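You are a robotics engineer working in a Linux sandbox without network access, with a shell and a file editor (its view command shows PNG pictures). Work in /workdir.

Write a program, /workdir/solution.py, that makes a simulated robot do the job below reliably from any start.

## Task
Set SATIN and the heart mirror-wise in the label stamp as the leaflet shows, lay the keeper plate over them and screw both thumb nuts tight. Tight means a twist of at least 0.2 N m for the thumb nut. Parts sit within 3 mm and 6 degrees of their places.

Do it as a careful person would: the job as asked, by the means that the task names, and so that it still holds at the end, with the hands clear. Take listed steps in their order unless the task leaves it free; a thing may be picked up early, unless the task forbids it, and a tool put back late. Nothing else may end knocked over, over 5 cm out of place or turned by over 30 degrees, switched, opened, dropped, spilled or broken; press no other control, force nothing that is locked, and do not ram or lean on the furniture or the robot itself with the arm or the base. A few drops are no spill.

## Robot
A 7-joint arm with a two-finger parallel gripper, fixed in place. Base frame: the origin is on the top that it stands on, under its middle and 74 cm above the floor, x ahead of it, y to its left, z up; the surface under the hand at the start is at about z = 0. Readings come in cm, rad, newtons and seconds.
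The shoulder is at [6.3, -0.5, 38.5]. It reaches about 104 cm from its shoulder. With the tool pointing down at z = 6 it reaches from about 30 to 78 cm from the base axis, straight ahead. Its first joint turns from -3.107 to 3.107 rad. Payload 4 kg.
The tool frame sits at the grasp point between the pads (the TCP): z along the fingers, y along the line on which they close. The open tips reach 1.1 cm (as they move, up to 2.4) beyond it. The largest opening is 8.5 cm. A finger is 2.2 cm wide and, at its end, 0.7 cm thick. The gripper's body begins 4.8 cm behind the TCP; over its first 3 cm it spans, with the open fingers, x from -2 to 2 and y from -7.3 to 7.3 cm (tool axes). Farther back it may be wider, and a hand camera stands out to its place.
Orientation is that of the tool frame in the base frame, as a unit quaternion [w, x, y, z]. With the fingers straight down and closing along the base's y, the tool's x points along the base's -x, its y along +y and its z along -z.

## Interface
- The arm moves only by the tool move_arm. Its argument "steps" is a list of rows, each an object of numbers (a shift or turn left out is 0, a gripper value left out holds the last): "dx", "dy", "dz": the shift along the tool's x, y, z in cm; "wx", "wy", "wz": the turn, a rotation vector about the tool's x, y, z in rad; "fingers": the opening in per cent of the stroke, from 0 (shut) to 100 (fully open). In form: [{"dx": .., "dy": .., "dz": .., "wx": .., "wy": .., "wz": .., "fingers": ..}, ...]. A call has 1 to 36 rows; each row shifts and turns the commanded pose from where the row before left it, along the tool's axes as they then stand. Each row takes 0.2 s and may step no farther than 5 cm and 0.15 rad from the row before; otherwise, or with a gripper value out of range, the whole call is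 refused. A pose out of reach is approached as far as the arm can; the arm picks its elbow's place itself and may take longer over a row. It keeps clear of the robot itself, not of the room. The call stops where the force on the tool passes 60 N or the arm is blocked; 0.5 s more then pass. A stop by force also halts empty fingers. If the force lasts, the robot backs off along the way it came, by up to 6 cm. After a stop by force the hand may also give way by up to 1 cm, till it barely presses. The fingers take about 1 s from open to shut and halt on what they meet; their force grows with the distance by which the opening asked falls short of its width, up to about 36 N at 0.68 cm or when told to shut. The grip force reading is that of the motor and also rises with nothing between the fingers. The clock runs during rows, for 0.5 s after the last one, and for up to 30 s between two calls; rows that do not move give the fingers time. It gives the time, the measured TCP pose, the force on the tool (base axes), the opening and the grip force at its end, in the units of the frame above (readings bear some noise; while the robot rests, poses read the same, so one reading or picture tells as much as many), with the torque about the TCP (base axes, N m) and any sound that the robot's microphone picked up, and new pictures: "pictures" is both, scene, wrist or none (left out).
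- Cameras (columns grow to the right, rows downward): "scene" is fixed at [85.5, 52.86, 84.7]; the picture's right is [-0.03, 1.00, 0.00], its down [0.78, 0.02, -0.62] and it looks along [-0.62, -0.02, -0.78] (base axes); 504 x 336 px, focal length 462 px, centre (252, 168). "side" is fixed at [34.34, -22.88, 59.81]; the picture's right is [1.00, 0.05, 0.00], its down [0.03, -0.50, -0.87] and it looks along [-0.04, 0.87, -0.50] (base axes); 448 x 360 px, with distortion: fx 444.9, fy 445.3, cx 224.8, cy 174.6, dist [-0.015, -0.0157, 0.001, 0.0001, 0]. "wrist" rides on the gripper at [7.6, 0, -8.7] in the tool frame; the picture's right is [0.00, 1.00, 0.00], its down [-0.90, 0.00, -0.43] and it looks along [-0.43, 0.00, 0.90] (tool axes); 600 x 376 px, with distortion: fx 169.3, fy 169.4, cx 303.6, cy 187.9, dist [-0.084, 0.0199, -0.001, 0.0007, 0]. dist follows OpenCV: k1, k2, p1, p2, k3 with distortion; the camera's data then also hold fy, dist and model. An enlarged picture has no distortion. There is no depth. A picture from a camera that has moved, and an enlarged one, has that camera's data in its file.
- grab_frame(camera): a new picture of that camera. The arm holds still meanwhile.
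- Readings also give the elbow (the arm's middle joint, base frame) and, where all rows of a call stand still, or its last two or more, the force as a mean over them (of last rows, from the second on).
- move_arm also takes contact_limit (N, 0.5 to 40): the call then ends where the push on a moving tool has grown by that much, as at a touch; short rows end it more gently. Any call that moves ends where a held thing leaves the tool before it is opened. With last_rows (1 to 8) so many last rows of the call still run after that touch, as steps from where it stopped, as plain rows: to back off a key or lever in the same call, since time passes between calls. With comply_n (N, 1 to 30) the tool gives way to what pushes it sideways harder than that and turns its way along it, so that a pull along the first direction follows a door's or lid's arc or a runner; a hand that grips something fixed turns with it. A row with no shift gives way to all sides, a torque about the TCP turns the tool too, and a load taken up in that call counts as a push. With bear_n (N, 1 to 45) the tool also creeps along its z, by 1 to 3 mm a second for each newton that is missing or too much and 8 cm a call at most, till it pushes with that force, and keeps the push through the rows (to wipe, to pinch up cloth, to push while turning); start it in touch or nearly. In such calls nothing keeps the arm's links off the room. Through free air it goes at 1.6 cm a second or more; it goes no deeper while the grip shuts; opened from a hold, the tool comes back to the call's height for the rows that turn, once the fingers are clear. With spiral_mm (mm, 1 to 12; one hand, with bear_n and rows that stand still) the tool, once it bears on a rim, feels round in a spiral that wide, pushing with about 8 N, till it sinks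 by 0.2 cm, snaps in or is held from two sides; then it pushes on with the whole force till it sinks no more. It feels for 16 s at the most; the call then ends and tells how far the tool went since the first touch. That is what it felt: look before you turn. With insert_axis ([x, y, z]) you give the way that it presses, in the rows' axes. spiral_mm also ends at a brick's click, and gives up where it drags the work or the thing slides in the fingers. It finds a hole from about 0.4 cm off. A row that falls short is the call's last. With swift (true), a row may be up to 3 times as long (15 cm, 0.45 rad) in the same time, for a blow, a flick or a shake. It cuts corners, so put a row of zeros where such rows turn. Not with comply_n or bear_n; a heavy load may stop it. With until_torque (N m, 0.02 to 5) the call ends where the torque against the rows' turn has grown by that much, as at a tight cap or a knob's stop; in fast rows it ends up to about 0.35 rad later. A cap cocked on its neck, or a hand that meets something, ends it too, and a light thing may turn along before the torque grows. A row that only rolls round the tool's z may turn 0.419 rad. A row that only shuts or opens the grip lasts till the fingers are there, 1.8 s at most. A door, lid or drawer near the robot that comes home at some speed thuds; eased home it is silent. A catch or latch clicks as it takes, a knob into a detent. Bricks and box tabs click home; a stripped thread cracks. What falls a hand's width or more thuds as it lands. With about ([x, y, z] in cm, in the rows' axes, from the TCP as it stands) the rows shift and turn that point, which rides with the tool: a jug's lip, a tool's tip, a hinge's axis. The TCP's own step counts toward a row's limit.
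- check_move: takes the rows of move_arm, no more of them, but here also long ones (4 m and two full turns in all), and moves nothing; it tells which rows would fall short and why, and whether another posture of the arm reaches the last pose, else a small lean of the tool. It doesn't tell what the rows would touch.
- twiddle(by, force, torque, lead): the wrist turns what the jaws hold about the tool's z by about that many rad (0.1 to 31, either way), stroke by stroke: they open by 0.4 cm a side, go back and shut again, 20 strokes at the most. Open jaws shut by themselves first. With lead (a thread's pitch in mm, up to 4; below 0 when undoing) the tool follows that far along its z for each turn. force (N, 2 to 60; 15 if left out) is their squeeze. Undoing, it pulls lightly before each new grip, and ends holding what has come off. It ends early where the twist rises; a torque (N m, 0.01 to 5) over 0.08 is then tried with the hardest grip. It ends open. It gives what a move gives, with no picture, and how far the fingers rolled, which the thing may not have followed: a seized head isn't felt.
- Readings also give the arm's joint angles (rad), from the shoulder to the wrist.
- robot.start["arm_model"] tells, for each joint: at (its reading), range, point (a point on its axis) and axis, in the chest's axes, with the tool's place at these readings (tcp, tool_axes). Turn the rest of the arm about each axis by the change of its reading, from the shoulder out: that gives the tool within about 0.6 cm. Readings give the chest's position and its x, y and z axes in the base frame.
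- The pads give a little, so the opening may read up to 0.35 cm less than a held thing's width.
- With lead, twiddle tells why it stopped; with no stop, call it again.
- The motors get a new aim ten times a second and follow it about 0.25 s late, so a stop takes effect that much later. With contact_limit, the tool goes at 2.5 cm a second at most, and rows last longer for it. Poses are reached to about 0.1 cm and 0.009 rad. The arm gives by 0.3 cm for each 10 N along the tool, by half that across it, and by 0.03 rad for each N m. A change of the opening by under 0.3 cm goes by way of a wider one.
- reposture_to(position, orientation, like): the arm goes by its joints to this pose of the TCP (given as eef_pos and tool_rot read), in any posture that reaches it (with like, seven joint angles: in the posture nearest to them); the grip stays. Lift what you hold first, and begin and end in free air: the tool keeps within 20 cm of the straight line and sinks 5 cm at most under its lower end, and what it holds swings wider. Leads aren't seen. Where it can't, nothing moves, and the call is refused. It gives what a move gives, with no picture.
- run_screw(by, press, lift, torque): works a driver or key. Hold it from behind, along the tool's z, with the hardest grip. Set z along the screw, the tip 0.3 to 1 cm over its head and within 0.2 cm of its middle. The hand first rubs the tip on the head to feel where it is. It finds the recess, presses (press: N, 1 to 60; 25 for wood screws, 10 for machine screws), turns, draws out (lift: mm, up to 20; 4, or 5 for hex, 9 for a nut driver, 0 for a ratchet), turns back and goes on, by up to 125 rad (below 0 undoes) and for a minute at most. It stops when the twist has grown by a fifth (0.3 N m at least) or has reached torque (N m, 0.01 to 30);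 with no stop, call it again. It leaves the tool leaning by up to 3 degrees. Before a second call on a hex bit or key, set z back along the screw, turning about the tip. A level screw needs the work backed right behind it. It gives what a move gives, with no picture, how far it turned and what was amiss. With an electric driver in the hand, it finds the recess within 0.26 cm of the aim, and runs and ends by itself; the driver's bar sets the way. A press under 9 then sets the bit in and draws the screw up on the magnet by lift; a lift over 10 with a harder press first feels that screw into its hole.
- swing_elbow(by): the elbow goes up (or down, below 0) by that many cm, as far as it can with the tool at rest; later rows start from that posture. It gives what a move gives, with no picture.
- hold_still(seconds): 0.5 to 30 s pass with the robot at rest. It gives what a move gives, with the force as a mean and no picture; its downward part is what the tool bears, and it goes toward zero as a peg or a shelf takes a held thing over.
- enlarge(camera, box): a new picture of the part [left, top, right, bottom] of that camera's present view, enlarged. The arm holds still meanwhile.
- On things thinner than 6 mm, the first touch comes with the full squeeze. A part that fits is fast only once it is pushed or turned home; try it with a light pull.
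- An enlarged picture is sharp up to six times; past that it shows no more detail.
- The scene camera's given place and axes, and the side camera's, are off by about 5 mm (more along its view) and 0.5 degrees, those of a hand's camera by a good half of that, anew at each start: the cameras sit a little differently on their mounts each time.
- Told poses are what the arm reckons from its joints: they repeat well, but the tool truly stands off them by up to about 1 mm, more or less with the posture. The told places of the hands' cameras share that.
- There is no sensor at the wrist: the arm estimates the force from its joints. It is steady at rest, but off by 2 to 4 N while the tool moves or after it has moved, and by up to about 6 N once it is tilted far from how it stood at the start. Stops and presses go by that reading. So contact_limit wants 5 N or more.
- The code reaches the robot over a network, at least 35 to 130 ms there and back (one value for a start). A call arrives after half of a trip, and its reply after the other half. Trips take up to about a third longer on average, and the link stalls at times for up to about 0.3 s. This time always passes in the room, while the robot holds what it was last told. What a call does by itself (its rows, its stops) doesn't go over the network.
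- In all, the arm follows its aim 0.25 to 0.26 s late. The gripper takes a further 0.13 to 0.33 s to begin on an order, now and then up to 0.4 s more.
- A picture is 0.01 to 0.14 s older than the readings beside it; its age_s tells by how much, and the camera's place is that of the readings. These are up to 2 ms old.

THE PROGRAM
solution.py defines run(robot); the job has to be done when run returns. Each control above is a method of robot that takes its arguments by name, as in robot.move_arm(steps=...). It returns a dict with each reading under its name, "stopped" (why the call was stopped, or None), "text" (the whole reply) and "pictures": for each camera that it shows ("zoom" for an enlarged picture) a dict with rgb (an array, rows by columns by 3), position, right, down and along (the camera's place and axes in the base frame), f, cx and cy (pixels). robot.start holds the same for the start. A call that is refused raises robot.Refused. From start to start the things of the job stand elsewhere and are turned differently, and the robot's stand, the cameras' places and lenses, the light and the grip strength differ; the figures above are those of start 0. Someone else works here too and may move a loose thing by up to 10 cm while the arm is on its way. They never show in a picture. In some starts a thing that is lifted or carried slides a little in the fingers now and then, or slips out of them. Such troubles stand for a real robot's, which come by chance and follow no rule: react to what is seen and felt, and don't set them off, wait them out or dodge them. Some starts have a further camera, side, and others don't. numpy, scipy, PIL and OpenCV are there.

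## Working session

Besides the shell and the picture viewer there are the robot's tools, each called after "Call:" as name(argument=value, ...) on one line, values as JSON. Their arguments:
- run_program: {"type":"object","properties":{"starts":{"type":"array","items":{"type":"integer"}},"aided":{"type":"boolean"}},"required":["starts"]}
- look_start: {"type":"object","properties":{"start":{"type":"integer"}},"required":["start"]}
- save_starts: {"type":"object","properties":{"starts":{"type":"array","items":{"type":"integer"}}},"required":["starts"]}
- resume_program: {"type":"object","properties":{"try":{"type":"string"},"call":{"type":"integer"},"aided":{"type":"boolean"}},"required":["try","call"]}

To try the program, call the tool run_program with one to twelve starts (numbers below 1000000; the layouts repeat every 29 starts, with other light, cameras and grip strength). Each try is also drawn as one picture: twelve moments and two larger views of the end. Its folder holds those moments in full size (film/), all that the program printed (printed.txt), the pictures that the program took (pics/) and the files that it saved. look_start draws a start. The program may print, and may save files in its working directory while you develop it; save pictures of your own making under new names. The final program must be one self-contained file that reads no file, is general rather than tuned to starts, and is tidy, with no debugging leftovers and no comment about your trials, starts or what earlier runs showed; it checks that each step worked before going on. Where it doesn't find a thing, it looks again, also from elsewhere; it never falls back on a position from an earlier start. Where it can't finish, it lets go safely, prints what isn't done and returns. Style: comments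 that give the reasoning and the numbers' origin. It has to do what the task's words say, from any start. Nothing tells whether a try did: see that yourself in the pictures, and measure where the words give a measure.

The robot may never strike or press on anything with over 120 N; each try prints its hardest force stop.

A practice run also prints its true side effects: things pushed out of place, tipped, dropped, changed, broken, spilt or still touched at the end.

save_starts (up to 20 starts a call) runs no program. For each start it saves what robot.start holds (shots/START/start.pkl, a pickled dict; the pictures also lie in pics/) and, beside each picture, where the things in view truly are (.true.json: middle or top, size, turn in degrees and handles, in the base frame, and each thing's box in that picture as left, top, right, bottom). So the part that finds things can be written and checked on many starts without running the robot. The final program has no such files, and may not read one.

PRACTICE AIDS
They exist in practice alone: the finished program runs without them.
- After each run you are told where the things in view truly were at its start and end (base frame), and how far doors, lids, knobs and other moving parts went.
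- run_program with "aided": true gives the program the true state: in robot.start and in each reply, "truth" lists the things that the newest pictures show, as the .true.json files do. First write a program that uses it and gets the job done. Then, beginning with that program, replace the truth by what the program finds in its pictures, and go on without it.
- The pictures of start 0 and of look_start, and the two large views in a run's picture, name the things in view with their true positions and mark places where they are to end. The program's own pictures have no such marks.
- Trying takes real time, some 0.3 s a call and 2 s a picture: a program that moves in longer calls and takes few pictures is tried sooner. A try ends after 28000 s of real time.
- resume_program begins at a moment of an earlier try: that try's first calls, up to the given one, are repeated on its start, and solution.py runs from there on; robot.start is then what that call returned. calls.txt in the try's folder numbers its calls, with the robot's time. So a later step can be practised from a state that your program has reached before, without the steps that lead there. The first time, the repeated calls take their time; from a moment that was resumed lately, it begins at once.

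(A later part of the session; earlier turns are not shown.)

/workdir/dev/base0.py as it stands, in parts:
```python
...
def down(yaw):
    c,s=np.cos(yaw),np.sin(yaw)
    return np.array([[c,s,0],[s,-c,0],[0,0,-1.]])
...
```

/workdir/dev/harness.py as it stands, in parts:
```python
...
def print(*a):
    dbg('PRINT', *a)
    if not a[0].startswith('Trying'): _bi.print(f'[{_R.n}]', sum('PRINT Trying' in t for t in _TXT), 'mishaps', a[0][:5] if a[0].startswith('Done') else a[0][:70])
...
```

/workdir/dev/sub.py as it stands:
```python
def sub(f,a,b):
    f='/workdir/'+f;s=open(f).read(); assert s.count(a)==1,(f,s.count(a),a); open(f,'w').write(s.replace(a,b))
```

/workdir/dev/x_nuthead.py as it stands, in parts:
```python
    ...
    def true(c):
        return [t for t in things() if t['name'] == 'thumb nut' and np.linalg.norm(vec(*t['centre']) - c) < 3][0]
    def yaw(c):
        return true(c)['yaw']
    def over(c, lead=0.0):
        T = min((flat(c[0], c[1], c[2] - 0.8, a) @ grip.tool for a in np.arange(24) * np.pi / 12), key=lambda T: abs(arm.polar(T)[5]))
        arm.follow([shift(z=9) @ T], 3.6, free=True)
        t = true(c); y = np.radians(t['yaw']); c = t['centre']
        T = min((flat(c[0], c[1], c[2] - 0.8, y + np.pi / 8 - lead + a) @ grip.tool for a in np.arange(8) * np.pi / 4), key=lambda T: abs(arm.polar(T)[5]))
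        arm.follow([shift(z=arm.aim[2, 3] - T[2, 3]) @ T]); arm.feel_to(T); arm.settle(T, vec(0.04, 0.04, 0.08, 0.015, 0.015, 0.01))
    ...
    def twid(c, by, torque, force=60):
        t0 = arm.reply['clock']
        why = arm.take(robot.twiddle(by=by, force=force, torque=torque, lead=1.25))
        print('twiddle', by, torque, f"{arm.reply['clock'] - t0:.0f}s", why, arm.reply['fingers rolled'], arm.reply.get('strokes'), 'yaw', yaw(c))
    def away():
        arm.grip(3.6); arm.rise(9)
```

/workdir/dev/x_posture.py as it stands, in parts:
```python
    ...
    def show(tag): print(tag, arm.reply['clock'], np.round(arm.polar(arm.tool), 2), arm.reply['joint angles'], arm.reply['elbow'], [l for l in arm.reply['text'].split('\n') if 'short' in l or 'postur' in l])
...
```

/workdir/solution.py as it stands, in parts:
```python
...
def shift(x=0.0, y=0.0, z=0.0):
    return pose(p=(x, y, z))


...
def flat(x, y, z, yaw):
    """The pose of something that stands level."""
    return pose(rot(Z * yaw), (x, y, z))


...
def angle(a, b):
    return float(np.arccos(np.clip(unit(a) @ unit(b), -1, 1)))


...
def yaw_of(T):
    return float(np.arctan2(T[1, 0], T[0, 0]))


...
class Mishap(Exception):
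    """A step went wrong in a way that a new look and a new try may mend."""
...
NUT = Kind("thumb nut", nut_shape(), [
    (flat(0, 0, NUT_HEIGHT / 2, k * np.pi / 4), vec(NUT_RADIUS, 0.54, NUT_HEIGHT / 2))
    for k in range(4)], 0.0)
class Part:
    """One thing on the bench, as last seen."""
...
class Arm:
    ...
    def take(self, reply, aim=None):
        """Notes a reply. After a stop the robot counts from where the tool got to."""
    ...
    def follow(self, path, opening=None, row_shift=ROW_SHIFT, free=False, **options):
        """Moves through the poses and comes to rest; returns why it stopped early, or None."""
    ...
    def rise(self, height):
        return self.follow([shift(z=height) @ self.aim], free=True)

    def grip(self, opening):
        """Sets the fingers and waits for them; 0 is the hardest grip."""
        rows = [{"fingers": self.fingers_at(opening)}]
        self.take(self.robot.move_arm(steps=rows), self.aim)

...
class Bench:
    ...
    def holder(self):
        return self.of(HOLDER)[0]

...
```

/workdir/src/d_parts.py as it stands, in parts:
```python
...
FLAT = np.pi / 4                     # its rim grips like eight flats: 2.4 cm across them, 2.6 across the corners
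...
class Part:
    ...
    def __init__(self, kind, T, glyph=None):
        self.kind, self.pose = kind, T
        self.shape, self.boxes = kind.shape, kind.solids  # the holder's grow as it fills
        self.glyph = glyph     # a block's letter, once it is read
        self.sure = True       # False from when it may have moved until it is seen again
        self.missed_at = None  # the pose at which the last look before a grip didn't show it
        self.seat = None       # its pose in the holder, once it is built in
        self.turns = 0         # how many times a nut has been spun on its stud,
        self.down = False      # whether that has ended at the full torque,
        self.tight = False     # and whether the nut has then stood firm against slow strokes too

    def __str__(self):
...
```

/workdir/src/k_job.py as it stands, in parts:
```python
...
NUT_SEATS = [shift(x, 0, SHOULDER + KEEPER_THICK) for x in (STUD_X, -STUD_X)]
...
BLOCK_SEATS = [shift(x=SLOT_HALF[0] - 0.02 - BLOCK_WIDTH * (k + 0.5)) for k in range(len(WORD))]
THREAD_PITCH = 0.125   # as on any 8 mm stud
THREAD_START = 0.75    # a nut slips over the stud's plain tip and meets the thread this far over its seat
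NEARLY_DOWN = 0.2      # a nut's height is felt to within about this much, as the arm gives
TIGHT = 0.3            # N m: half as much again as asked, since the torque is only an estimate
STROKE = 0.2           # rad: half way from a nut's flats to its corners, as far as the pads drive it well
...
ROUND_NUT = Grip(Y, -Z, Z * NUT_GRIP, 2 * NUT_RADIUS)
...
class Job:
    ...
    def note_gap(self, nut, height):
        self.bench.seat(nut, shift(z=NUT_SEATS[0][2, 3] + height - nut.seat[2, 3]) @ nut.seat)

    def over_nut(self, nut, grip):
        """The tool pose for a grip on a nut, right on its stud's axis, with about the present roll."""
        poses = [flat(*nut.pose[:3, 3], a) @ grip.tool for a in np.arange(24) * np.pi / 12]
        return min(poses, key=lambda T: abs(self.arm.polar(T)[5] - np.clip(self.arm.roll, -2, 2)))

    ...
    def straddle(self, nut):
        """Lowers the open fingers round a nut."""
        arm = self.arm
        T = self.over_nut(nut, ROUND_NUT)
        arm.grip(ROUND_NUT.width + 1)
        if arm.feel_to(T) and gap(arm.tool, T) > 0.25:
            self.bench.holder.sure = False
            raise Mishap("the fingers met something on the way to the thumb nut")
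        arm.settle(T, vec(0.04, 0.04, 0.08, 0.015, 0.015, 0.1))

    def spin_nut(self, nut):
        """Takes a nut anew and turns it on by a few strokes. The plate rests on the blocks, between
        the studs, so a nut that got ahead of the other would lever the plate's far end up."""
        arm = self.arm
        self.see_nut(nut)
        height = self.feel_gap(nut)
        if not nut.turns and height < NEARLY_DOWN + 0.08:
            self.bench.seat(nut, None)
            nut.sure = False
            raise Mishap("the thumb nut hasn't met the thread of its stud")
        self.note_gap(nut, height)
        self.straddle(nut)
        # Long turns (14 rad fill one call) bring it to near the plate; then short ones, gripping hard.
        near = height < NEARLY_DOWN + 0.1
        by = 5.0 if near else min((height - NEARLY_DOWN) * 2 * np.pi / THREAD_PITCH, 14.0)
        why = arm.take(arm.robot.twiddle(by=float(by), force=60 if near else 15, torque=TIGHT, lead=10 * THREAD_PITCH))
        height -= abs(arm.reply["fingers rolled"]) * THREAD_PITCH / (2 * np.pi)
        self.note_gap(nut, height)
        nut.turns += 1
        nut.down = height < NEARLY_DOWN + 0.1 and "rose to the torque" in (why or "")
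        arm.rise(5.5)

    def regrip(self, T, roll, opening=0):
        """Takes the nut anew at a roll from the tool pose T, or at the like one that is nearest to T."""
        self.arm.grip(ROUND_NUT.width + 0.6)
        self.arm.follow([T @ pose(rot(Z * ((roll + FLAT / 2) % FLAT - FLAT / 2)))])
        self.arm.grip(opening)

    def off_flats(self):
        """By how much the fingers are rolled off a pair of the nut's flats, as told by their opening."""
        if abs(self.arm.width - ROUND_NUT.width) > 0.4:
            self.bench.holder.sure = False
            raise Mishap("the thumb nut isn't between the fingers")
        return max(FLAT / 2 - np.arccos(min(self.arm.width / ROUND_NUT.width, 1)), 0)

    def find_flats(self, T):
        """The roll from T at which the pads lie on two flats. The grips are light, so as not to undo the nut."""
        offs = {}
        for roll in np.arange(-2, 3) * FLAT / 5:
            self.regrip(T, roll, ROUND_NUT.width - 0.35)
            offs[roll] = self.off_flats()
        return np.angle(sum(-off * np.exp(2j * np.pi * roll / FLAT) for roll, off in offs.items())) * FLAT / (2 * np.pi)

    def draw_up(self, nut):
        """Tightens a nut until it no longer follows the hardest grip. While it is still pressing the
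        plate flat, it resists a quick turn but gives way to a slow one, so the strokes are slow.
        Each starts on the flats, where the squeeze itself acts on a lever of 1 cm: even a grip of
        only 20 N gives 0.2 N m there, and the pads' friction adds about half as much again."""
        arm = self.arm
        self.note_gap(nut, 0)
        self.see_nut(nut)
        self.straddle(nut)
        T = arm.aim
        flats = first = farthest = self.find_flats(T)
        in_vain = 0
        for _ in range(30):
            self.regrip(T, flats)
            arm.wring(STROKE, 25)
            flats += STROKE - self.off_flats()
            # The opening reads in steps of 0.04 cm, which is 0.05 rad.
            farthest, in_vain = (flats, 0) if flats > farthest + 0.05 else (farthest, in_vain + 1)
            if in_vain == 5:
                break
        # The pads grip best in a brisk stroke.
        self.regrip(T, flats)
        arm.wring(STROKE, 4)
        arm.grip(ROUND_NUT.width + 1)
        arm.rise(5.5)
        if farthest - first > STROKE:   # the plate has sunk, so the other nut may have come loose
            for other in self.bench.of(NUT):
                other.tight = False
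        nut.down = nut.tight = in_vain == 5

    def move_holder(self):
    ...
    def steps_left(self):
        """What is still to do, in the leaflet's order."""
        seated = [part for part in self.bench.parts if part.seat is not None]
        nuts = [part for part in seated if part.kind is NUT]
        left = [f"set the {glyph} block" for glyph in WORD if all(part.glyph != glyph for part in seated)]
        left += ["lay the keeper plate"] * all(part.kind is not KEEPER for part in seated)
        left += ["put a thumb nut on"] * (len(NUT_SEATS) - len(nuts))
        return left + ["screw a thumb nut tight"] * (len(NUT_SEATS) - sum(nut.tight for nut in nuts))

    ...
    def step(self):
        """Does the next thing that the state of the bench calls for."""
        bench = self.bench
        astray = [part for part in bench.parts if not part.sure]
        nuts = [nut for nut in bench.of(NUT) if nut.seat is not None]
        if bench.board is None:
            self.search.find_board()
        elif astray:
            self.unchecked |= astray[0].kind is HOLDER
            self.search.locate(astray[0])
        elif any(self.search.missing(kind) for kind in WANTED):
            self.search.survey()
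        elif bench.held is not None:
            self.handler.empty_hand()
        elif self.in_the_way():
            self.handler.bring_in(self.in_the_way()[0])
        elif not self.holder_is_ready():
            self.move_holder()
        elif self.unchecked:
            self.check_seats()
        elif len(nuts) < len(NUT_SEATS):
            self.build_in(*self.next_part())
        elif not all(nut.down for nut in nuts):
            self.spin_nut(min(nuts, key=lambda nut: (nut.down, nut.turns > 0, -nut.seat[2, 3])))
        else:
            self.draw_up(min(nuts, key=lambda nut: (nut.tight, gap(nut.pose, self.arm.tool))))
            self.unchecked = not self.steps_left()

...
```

```bash
cd /workdir && python3 - <<'EOF'
import sys; sys.path.insert(0, 'dev')
from sub import sub
sub('src/k_job.py', '''        offs = {}
        for roll in np.arange(-2, 3) * FLAT / 5:
            self.regrip(T, roll, ROUND_NUT.width - 0.35)
            offs[roll] = self.off_flats()
        return np.angle(sum(-off * np.exp(2j * np.pi * roll / FLAT) for roll, off in offs.items())) * FLAT / (2 * np.pi)
''', '''        ripple = 0
        for roll in np.arange(-2, 3) * FLAT / 5:
            self.regrip(T, roll, ROUND_NUT.width - 0.35)
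            ripple -= self.arm.width * np.exp(2j * np.pi * roll / FLAT)
        return np.angle(ripple) * FLAT / (2 * np.pi)
''')
EOF
cat > dev/x_stub.py <<'EOF'

    import types
    job = Job.__new__(Job); job.arm = arm
    parts = [Part(NUT, flat(c[0], c[1], c[2] - 0.8, 0)) for c in nuts]
    job.bench = types.SimpleNamespace(holder=types.SimpleNamespace(), of=lambda kind: parts)
    job.note_gap = lambda *a: None
    def see_nut(nut):
        arm.follow([shift(z=9) @ job.over_nut(nut, ROUND_NUT)], 3.6, free=True)
        c = true(nut.middle)['centre']; nut.pose = flat(c[0], c[1], 5.3, 0)
    job.see_nut = see_nut
    log = []; now = [None]
    wring, ff, rg = arm.wring, job.find_flats, job.regrip
    def wring2(by, rows):
        w0 = arm.width; wring(by, rows)
        log.append(f"{w0 % 1 * 100:.0f}>{arm.width % 1 * 100:.0f}:{arm.reply['torque'][2]:.2f}:{yaw(now[0].middle):.0f}")
    def ff2(T):
        y0 = yaw(now[0].middle); f = ff(T); y1 = yaw(now[0].middle)
        log.append(f"flats err {(np.degrees(yaw_of(T) - f) - y1) % 45 - 22.5:.1f} yaw {y0}>{y1} |"); return f
    arm.wring, job.find_flats = wring2, ff2
    def draw(i):
        now[0] = parts[i]; log.clear(); t0 = arm.reply['clock']; job.draw_up(parts[i]); arm.rise(4)
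        print('draw', i, f"{arm.reply['clock'] - t0:.0f}s", [p.tight for p in parts], ' '.join(log))
EOF
cat > dev/x_t6.py <<'EOF'
    if abs(nuts[0][0] - 58.7) < 1:
        over(nuts[1]); twid(nuts[1], 7.0, 0.3); away()
        over(nuts[0]); twid(nuts[0], 5.0, 0.3); away()
    for k in range(5):
        if not all(p.tight for p in parts): draw(min((0, 1), key=lambda i: (parts[i].tight, i)))
EOF
cat src/*.py dev/x_nuthead.py dev/x_stub.py dev/x_t6.py > solution.py; python3 -m py_compile solution.py
```

```text
(no output)
```

Call:
resume_program(try="039_start1", call=382, aided=true)

```text
start 1: the program ran to its end; ended at 1307 s after 223 calls; force stops 0; side effects: none; picture: runs/045_start1/film.png
truly, at the start (base frame, cm): type holder middle [34.8, 7.4, 3.8], turned 136.0 degrees; letter s block middle [61.3, 33.7, 2.7], turned -162.0 degrees; letter a block middle [45.5, -1.5, 2.7], turned 133.0 degrees; letter t block middle [60.5, 10.1, 2.7], turned -94.0 degrees; letter i block middle [71.7, 32.3, 2.7], turned -26.0 degrees; letter n block middle [39.6, 16.1, 2.7], turned 41.0 degrees; heart block middle [64.3, 19.2, 2.7], turned 82.0 degrees; keeper plate middle [38.5, -13.1, 2.7], turned -135.0 degrees; thumb nut middle [46.8, -13.9, 2.0], turned 31.0 degrees; thumb nut middle [45.0, 9.8, 2.0], turned -46.0 degrees; stamp leaflet middle [70.6, -16.9, 14.5], turned -135.0 degrees; stamp kit board middle [57.6, -3.9, 1.2], turned -135.0 degrees
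truly, at the end (base frame, cm): type holder middle [53.8, 0.2, 3.9], turned 135.0 degrees; letter s block middle [51.0, 3.1, 4.3], turned 135.0 degrees; letter a block middle [52.1, 1.9, 4.3], turned 135.0 degrees; letter t block middle [53.3, 0.8, 4.3], turned 135.0 degrees; letter i block middle [54.4, -0.3, 4.3], turned -45.0 degrees; letter n block middle [55.5, -1.5, 4.3], turned -45.0 degrees; heart block middle [56.7, -2.6, 4.3], turned 135.0 degrees; keeper plate middle [53.8, 0.2, 5.0], turned 136.0 degrees; thumb nut middle [58.6, -4.6, 6.1], turned -42.0 degrees; thumb nut middle [49.1, 4.9, 6.1], turned -73.0 degrees; stamp kit board middle [57.6, -3.9, 1.2], turned -135.0 degrees; stamp leaflet middle [70.6, -16.9, 14.5], turned -135.0 degrees
[array([58.7, -4.4,  6.1]), array([49.1,  4.9,  6.2])]
twiddle 7.0 0.3 34s the twist at the wrist rose to the torque asked for 5.498 4 yaw -67.0
twiddle 5.0 0.3 19s the twist at the wrist rose to the torque asked for 1.868 3 yaw 11.0
draw 0 212s [True, False] flats err 0.4 yaw 11.0>11.0 | 40>45:0.39:3 40>45:0.62:-5 40>45:0.53:-13 40>45:0.46:-21 40>52:0.64:-24 40>52:0.61:-27 45>52:0.52:-29 45>57:0.44:-32 40>52:0.53:-33 40>52:0.44:-35 40>52:0.40:-37 45>57:0.21:-39 40>52:0.49:-40 40>52:0.50:-42 45>57:0.38:-42 40>52:0.54:-42 45>57:0.34:-42 40>57:0.49:-42 40>52:0.53:-42 45>57:0.51:-42
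draw 1 130s [True, True] flats err -0.4 yaw -68.0>-68.0 | 40>57:0.44:-69 45>52:0.54:-69 40>57:0.39:-70 45>52:0.50:-70 40>52:0.35:-70 45>57:0.29:-71 40>57:0.29:-71 40>52:0.47:-72 40>57:0.57:-72 40>52:0.45:-73 40>57:0.53:-73
```

Call:
resume_program(try="039_start23", call=448, aided=true)

```text
start 23: the program ran to its end; ended at 1707 s after 332 calls; force stops 0; side effects: none; picture: runs/046_start23/film.png
truly, at the start (base frame, cm): type holder middle [36.9, 55.8, 3.9], turned -83.0 degrees; letter s block middle [-4.4, 44.6, 2.7], turned 72.0 degrees; letter a block middle [49.4, 58.6, 2.7], turned -33.0 degrees; letter t block middle [8.3, 42.6, 2.7], turned -63.0 degrees; letter i block middle [26.4, 65.7, 2.7], turned -23.0 degrees; letter n block middle [24.2, 59.7, 2.7], turned 114.0 degrees; heart block middle [2.5, 31.5, 1.6], turned -44.0 degrees; keeper plate middle [39.3, 76.7, 2.7], turned 45.0 degrees; thumb nut middle [28.9, 40.5, 2.0], turned -165.0 degrees; thumb nut middle [19.5, 66.7, 2.0], turned 76.0 degrees
truly, at the end (base frame, cm): type holder middle [36.8, 55.8, 3.9], turned -84.0 degrees; letter s block middle [37.2, 51.7, 4.3], turned 96.0 degrees; letter a block middle [37.1, 53.3, 4.3], turned -84.0 degrees; letter t block middle [36.9, 54.9, 4.3], turned -84.0 degrees; letter i block middle [36.7, 56.5, 4.3], turned -84.0 degrees; letter n block middle [36.6, 58.1, 4.3], turned 96.0 degrees; heart block middle [36.4, 59.7, 4.3], turned -84.0 degrees; keeper plate middle [36.8, 55.9, 5.0], turned 96.0 degrees; thumb nut middle [36.1, 62.4, 6.1], turned -178.0 degrees; thumb nut middle [37.5, 49.1, 6.1], turned -12.0 degrees; stamp kit board middle [20.2, 67.5, 1.2], turned 45.0 degrees; stamp leaflet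 middle [7.2, 80.5, 14.5], turned 45.0 degrees; teal scrunchie middle [68.8, 80.8, 1.4], its own corners [[67.9, 78.1, 1.5], [71.7, 80.3, 1.3], [68.8, 83.6, 1.3], [66.1, 79.9, 1.4]], 71% lying open
[array([37.6, 49.1,  6.1]), array([36.1, 62.4,  6.1])]
draw 0 322s [False, False] flats err -0.2 yaw 28.0>28.0 | 39>52:0.30:25 39>52:0.29:23 44>56:0.28:22 39>52:0.17:20 39>52:0.19:19 44>56:0.09:18 39>56:0.21:16 39>52:0.38:15 39>52:0.33:14 44>56:-0.02:13 39>52:0.09:12 44>56:0.14:10 39>52:0.32:9 44>56:0.11:8 39>56:0.17:7 39>52:0.29:6 39>56:0.23:5 39>52:0.18:4 44>56:-0.02:4 39>52:0.35:3 44>56:0.20:2 39>52:0.34:1 44>56:0.18:0 39>56:0.16:-1 39>52:0.15:-1 44>56:0.28:-2 39>52:0.25:-3 44>56:0.16:-4 39>56:0.19:-4 39>52:0.21:-5 44>56:0.34:-5
draw 0 138s [True, False] flats err 0.5 yaw -5.0>-5.0 | 39>52:0.12:-6 44>56:0.22:-7 39>56:0.35:-7 39>52:0.34:-8 39>56:0.17:-9 39>52:0.06:-9 44>56:0.18:-10 39>56:0.27:-10 39>52:0.25:-11 44>56:0.19:-12 39>56:0.41:-12 39>52:0.32:-12
draw 1 100s [True, True] flats err 1.1 yaw -178.0>-178.0 | 39>52:0.23:-178 44>56:0.23:-178 44>56:0.10:-178 39>56:0.04:-178 39>56:0.28:-178 39>52:0.38:-178 44>56:0.32:-178
```

```bash
cd /workdir && python3 - <<'EOF'
import sys; sys.path.insert(0, 'dev')
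from sub import sub
sub('src/d_parts.py', '''        self.turns = 0         # how many times a nut has been spun on its stud,
        self.down = False      # whether that has ended at the full torque,
        self.tight = False     # and whether the nut has then stood firm against slow strokes too
''', '''        self.spun = 0.0        # how far a nut has been spun on its stud (rad),
        self.down = False      # whether that has brought it down on the keeper plate,
        self.tight = False     # and whether it has then stood firm against slow strokes too
''')
sub('src/k_job.py', 'if not nut.turns and height', 'if not nut.spun and height')
sub('src/k_job.py', '''        by = 5.0 if near else min((height - NEARLY_DOWN) * 2 * np.pi / THREAD_PITCH, 14.0)
        why = arm.take(arm.robot.twiddle(by=float(by), force=60 if near else 15, torque=TIGHT, lead=10 * THREAD_PITCH))
        height -= abs(arm.reply["fingers rolled"]) * THREAD_PITCH / (2 * np.pi)
        self.note_gap(nut, height)
        nut.turns += 1
        nut.down = height < NEARLY_DOWN + 0.1 and "rose to the torque" in (why or "")
''', '''        by = 5.0 if near else min((height - NEARLY_DOWN) / LEAD, 14.0)
        why = arm.take(arm.robot.twiddle(by=float(by), force=60 if near else 15, torque=SNUG, lead=10 * THREAD_PITCH))
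        rolled = abs(arm.reply["fingers rolled"])
        height -= rolled * LEAD
        self.note_gap(nut, height)
        nut.spun += rolled
        # A weak grip may slip short of the torque; the thread's length then tells that the nut is down.
        ended = "rose to the torque" in (why or "") or nut.spun * LEAD > 1.2 * THREAD_START
        nut.down = ended and height < NEARLY_DOWN + 0.1
''')
sub('src/k_job.py', '''THREAD_PITCH = 0.125   # as on any 8 mm stud
''', '''THREAD_PITCH = 0.125   # as on any 8 mm stud
LEAD = THREAD_PITCH / (2 * np.pi)
''')
sub('src/k_job.py', '''TIGHT = 0.3            # N m: half''', '''SNUG = 0.3             # N m: half''')
sub('src/k_job.py', '(nut.down, nut.turns > 0,', '(nut.down, nut.spun > 0,')
sub('src/k_job.py', '        nut.down = nut.tight = in_vain == 5\n', '        nut.tight = in_vain == 5\n')
sub('src/k_job.py', '''            self.bench.holder.sure = False
            raise Mishap("the thumb nut isn't between the fingers")
''', '''            self.arm.grip(ROUND_NUT.width + 1)
            self.bench.holder.sure = False
            raise Mishap("the thumb nut isn't between the fingers")
''')
sub('src/k_job.py', '''        return left + ["screw a thumb nut tight"]''', '''        left += ["spin a thumb nut down"] * (len(NUT_SEATS) - sum(nut.down for nut in nuts))
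        return left + ["screw a thumb nut tight"]''')
sub('src/k_job.py', '''        """The roll from T at which the pads lie on two flats. The grips are light, so as not to undo the nut."""
''', '''        """The roll from T at which the pads lie on two flats: the trough of the opening's ripple over
        five grips. They are light ones, so as not to undo the nut."""
''')
sub('src/k_job.py', '''            # The opening reads in steps of 0.04 cm, which is 0.05 rad.
''', '''            # The opening reads in steps of 0.04 cm, or 0.05 rad, so a small gain takes some strokes to show.
''')
sub('src/k_job.py', '''        # The pads grip best in a brisk stroke.
''', '''        # The pads creep a little in a slow stroke, so a brisk one gives the last of the torque.
''')
EOF
dev/build.sh final && python3 dev/unused.py; cat src/0_head.py; sed -n '/---- the nuts/,/def move_holder/p' src/k_job.py; awk 'length > 122' solution.py | head; cp solution.py dev/final_v4.py
```

```text
2531 solution.py
unused ['_', '__init__', '__str__', 'run']
undefined []
long []
"""Sets SATIN and the heart in the label stamp, lays the keeper plate and tightens both thumb nuts.

The fixed camera only finds the kit's board. All else is seen with the wrist camera, by fitting
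the edges of each part's known shape to enlarged pictures. The job is a loop: it does whatever the
state of the bench calls for next and checks the result. A part that was moved, missed or dropped
is marked as unsure, and is then searched for, stood up if need be and taken again.
"""
import copy
import functools
import itertools

import cv2
import numpy as np
from scipy.spatial.transform import Rotation

    # ---- the nuts

    def note_gap(self, nut, height):
        self.bench.seat(nut, shift(z=NUT_SEATS[0][2, 3] + height - nut.seat[2, 3]) @ nut.seat)

    def over_nut(self, nut, grip):
        """The tool pose for a grip on a nut, right on its stud's axis, with about the present roll."""
        poses = [flat(*nut.pose[:3, 3], a) @ grip.tool for a in np.arange(24) * np.pi / 12]
        return min(poses, key=lambda T: abs(self.arm.polar(T)[5] - np.clip(self.arm.roll, -2, 2)))

    def feel_gap(self, nut):
        """How far a nut stands over its seat, felt with the shut fingers on its top."""
        arm = self.arm
        self.note_gap(nut, 0)
        T = self.over_nut(nut, Grip(Y, -Z, Z * NUT_HEIGHT, 0))
        arm.grip(0)
        arm.follow([shift(z=THREAD_START + 0.8) @ T])
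        arm.feel_to(shift(z=-0.6) @ T, 0.15)
        height = arm.tool[2, 3] - T[2, 3]
        arm.rise(0.8)
        return height

    def see_nut(self, nut):
        self.bench.go(shift(z=5.5) @ self.over_nut(nut, ROUND_NUT))
        self.see_holder(self.bench.holder.middle)

    def straddle(self, nut):
        """Lowers the open fingers round a nut."""
        arm = self.arm
        T = self.over_nut(nut, ROUND_NUT)
        arm.grip(ROUND_NUT.width + 1)
        if arm.feel_to(T) and gap(arm.tool, T) > 0.25:
            self.bench.holder.sure = False
            raise Mishap("the fingers met something on the way to the thumb nut")
        arm.settle(T, vec(0.04, 0.04, 0.08, 0.015, 0.015, 0.1))

    def spin_nut(self, nut):
        """Takes a nut anew and turns it on by a few strokes. The plate rests on the blocks, between
        the studs, so a nut that got ahead of the other would lever the plate's far end up."""
        arm = self.arm
        self.see_nut(nut)
        height = self.feel_gap(nut)
        if not nut.spun and height < NEARLY_DOWN + 0.08:
            self.bench.seat(nut, None)
            nut.sure = False
            raise Mishap("the thumb nut hasn't met the thread of its stud")
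        self.note_gap(nut, height)
        self.straddle(nut)
        # Long turns (14 rad fill one call) bring it to near the plate; then short ones, gripping hard.
        near = height < NEARLY_DOWN + 0.1
        by = 5.0 if near else min((height - NEARLY_DOWN) / LEAD, 14.0)
        why = arm.take(arm.robot.twiddle(by=float(by), force=60 if near else 15, torque=SNUG, lead=10 * THREAD_PITCH))
        rolled = abs(arm.reply["fingers rolled"])
        height -= rolled * LEAD
        self.note_gap(nut, height)
        nut.spun += rolled
        # A weak grip may slip short of the torque; the thread's length then tells that the nut is down.
        ended = "rose to the torque" in (why or "") or nut.spun * LEAD > 1.2 * THREAD_START
        nut.down = ended and height < NEARLY_DOWN + 0.1
        arm.rise(5.5)

    def regrip(self, T, roll, opening=0):
        """Takes the nut anew at a roll from the tool pose T, or at the like one that is nearest to T."""
        self.arm.grip(ROUND_NUT.width + 0.6)
        self.arm.follow([T @ pose(rot(Z * ((roll + FLAT / 2) % FLAT - FLAT / 2)))])
        self.arm.grip(opening)

    def off_flats(self):
        """By how much the fingers are rolled off a pair of the nut's flats, as told by their opening."""
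        if abs(self.arm.width - ROUND_NUT.width) > 0.4:
            self.arm.grip(ROUND_NUT.width + 1)
            self.bench.holder.sure = False
            raise Mishap("the thumb nut isn't between the fingers")
        return max(FLAT / 2 - np.arccos(min(self.arm.width / ROUND_NUT.width, 1)), 0)

    def find_flats(self, T):
        """The roll from T at which the pads lie on two flats: the trough of the opening's ripple over
        five grips. They are light ones, so as not to undo the nut."""
        ripple = 0
        for roll in np.arange(-2, 3) * FLAT / 5:
            self.regrip(T, roll, ROUND_NUT.width - 0.35)
            ripple -= self.arm.width * np.exp(2j * np.pi * roll / FLAT)
        return np.angle(ripple) * FLAT / (2 * np.pi)

    def draw_up(self, nut):
        """Tightens a nut until it no longer follows the hardest grip. While it is still pressing the
        plate flat, it resists a quick turn but gives way to a slow one, so the strokes are slow.
        Each starts on the flats, where the squeeze itself acts on a lever of 1 cm: even a grip of
        only 20 N gives 0.2 N m there, and the pads' friction adds about half as much again."""
        arm = self.arm
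        self.note_gap(nut, 0)
        self.see_nut(nut)
        self.straddle(nut)
        T = arm.aim
        flats = first = farthest = self.find_flats(T)
        in_vain = 0
        for _ in range(30):
            self.regrip(T, flats)
            arm.wring(STROKE, 25)
            flats += STROKE - self.off_flats()
            # The opening reads in steps of 0.04 cm, or 0.05 rad, so a small gain takes some strokes to show.
            farthest, in_vain = (flats, 0) if flats > farthest + 0.05 else (farthest, in_vain + 1)
            if in_vain == 5:
                break
        # The pads creep a little in a slow stroke, so a brisk one gives the last of the torque.
        self.regrip(T, flats)
        arm.wring(STROKE, 4)
        arm.grip(ROUND_NUT.width + 1)
        arm.rise(5.5)
        if farthest - first > STROKE:   # the plate has sunk, so the other nut may have come loose
            for other in self.bench.of(NUT):
                other.tight = False
        nut.tight = in_vain == 5

    def move_holder(self):
```

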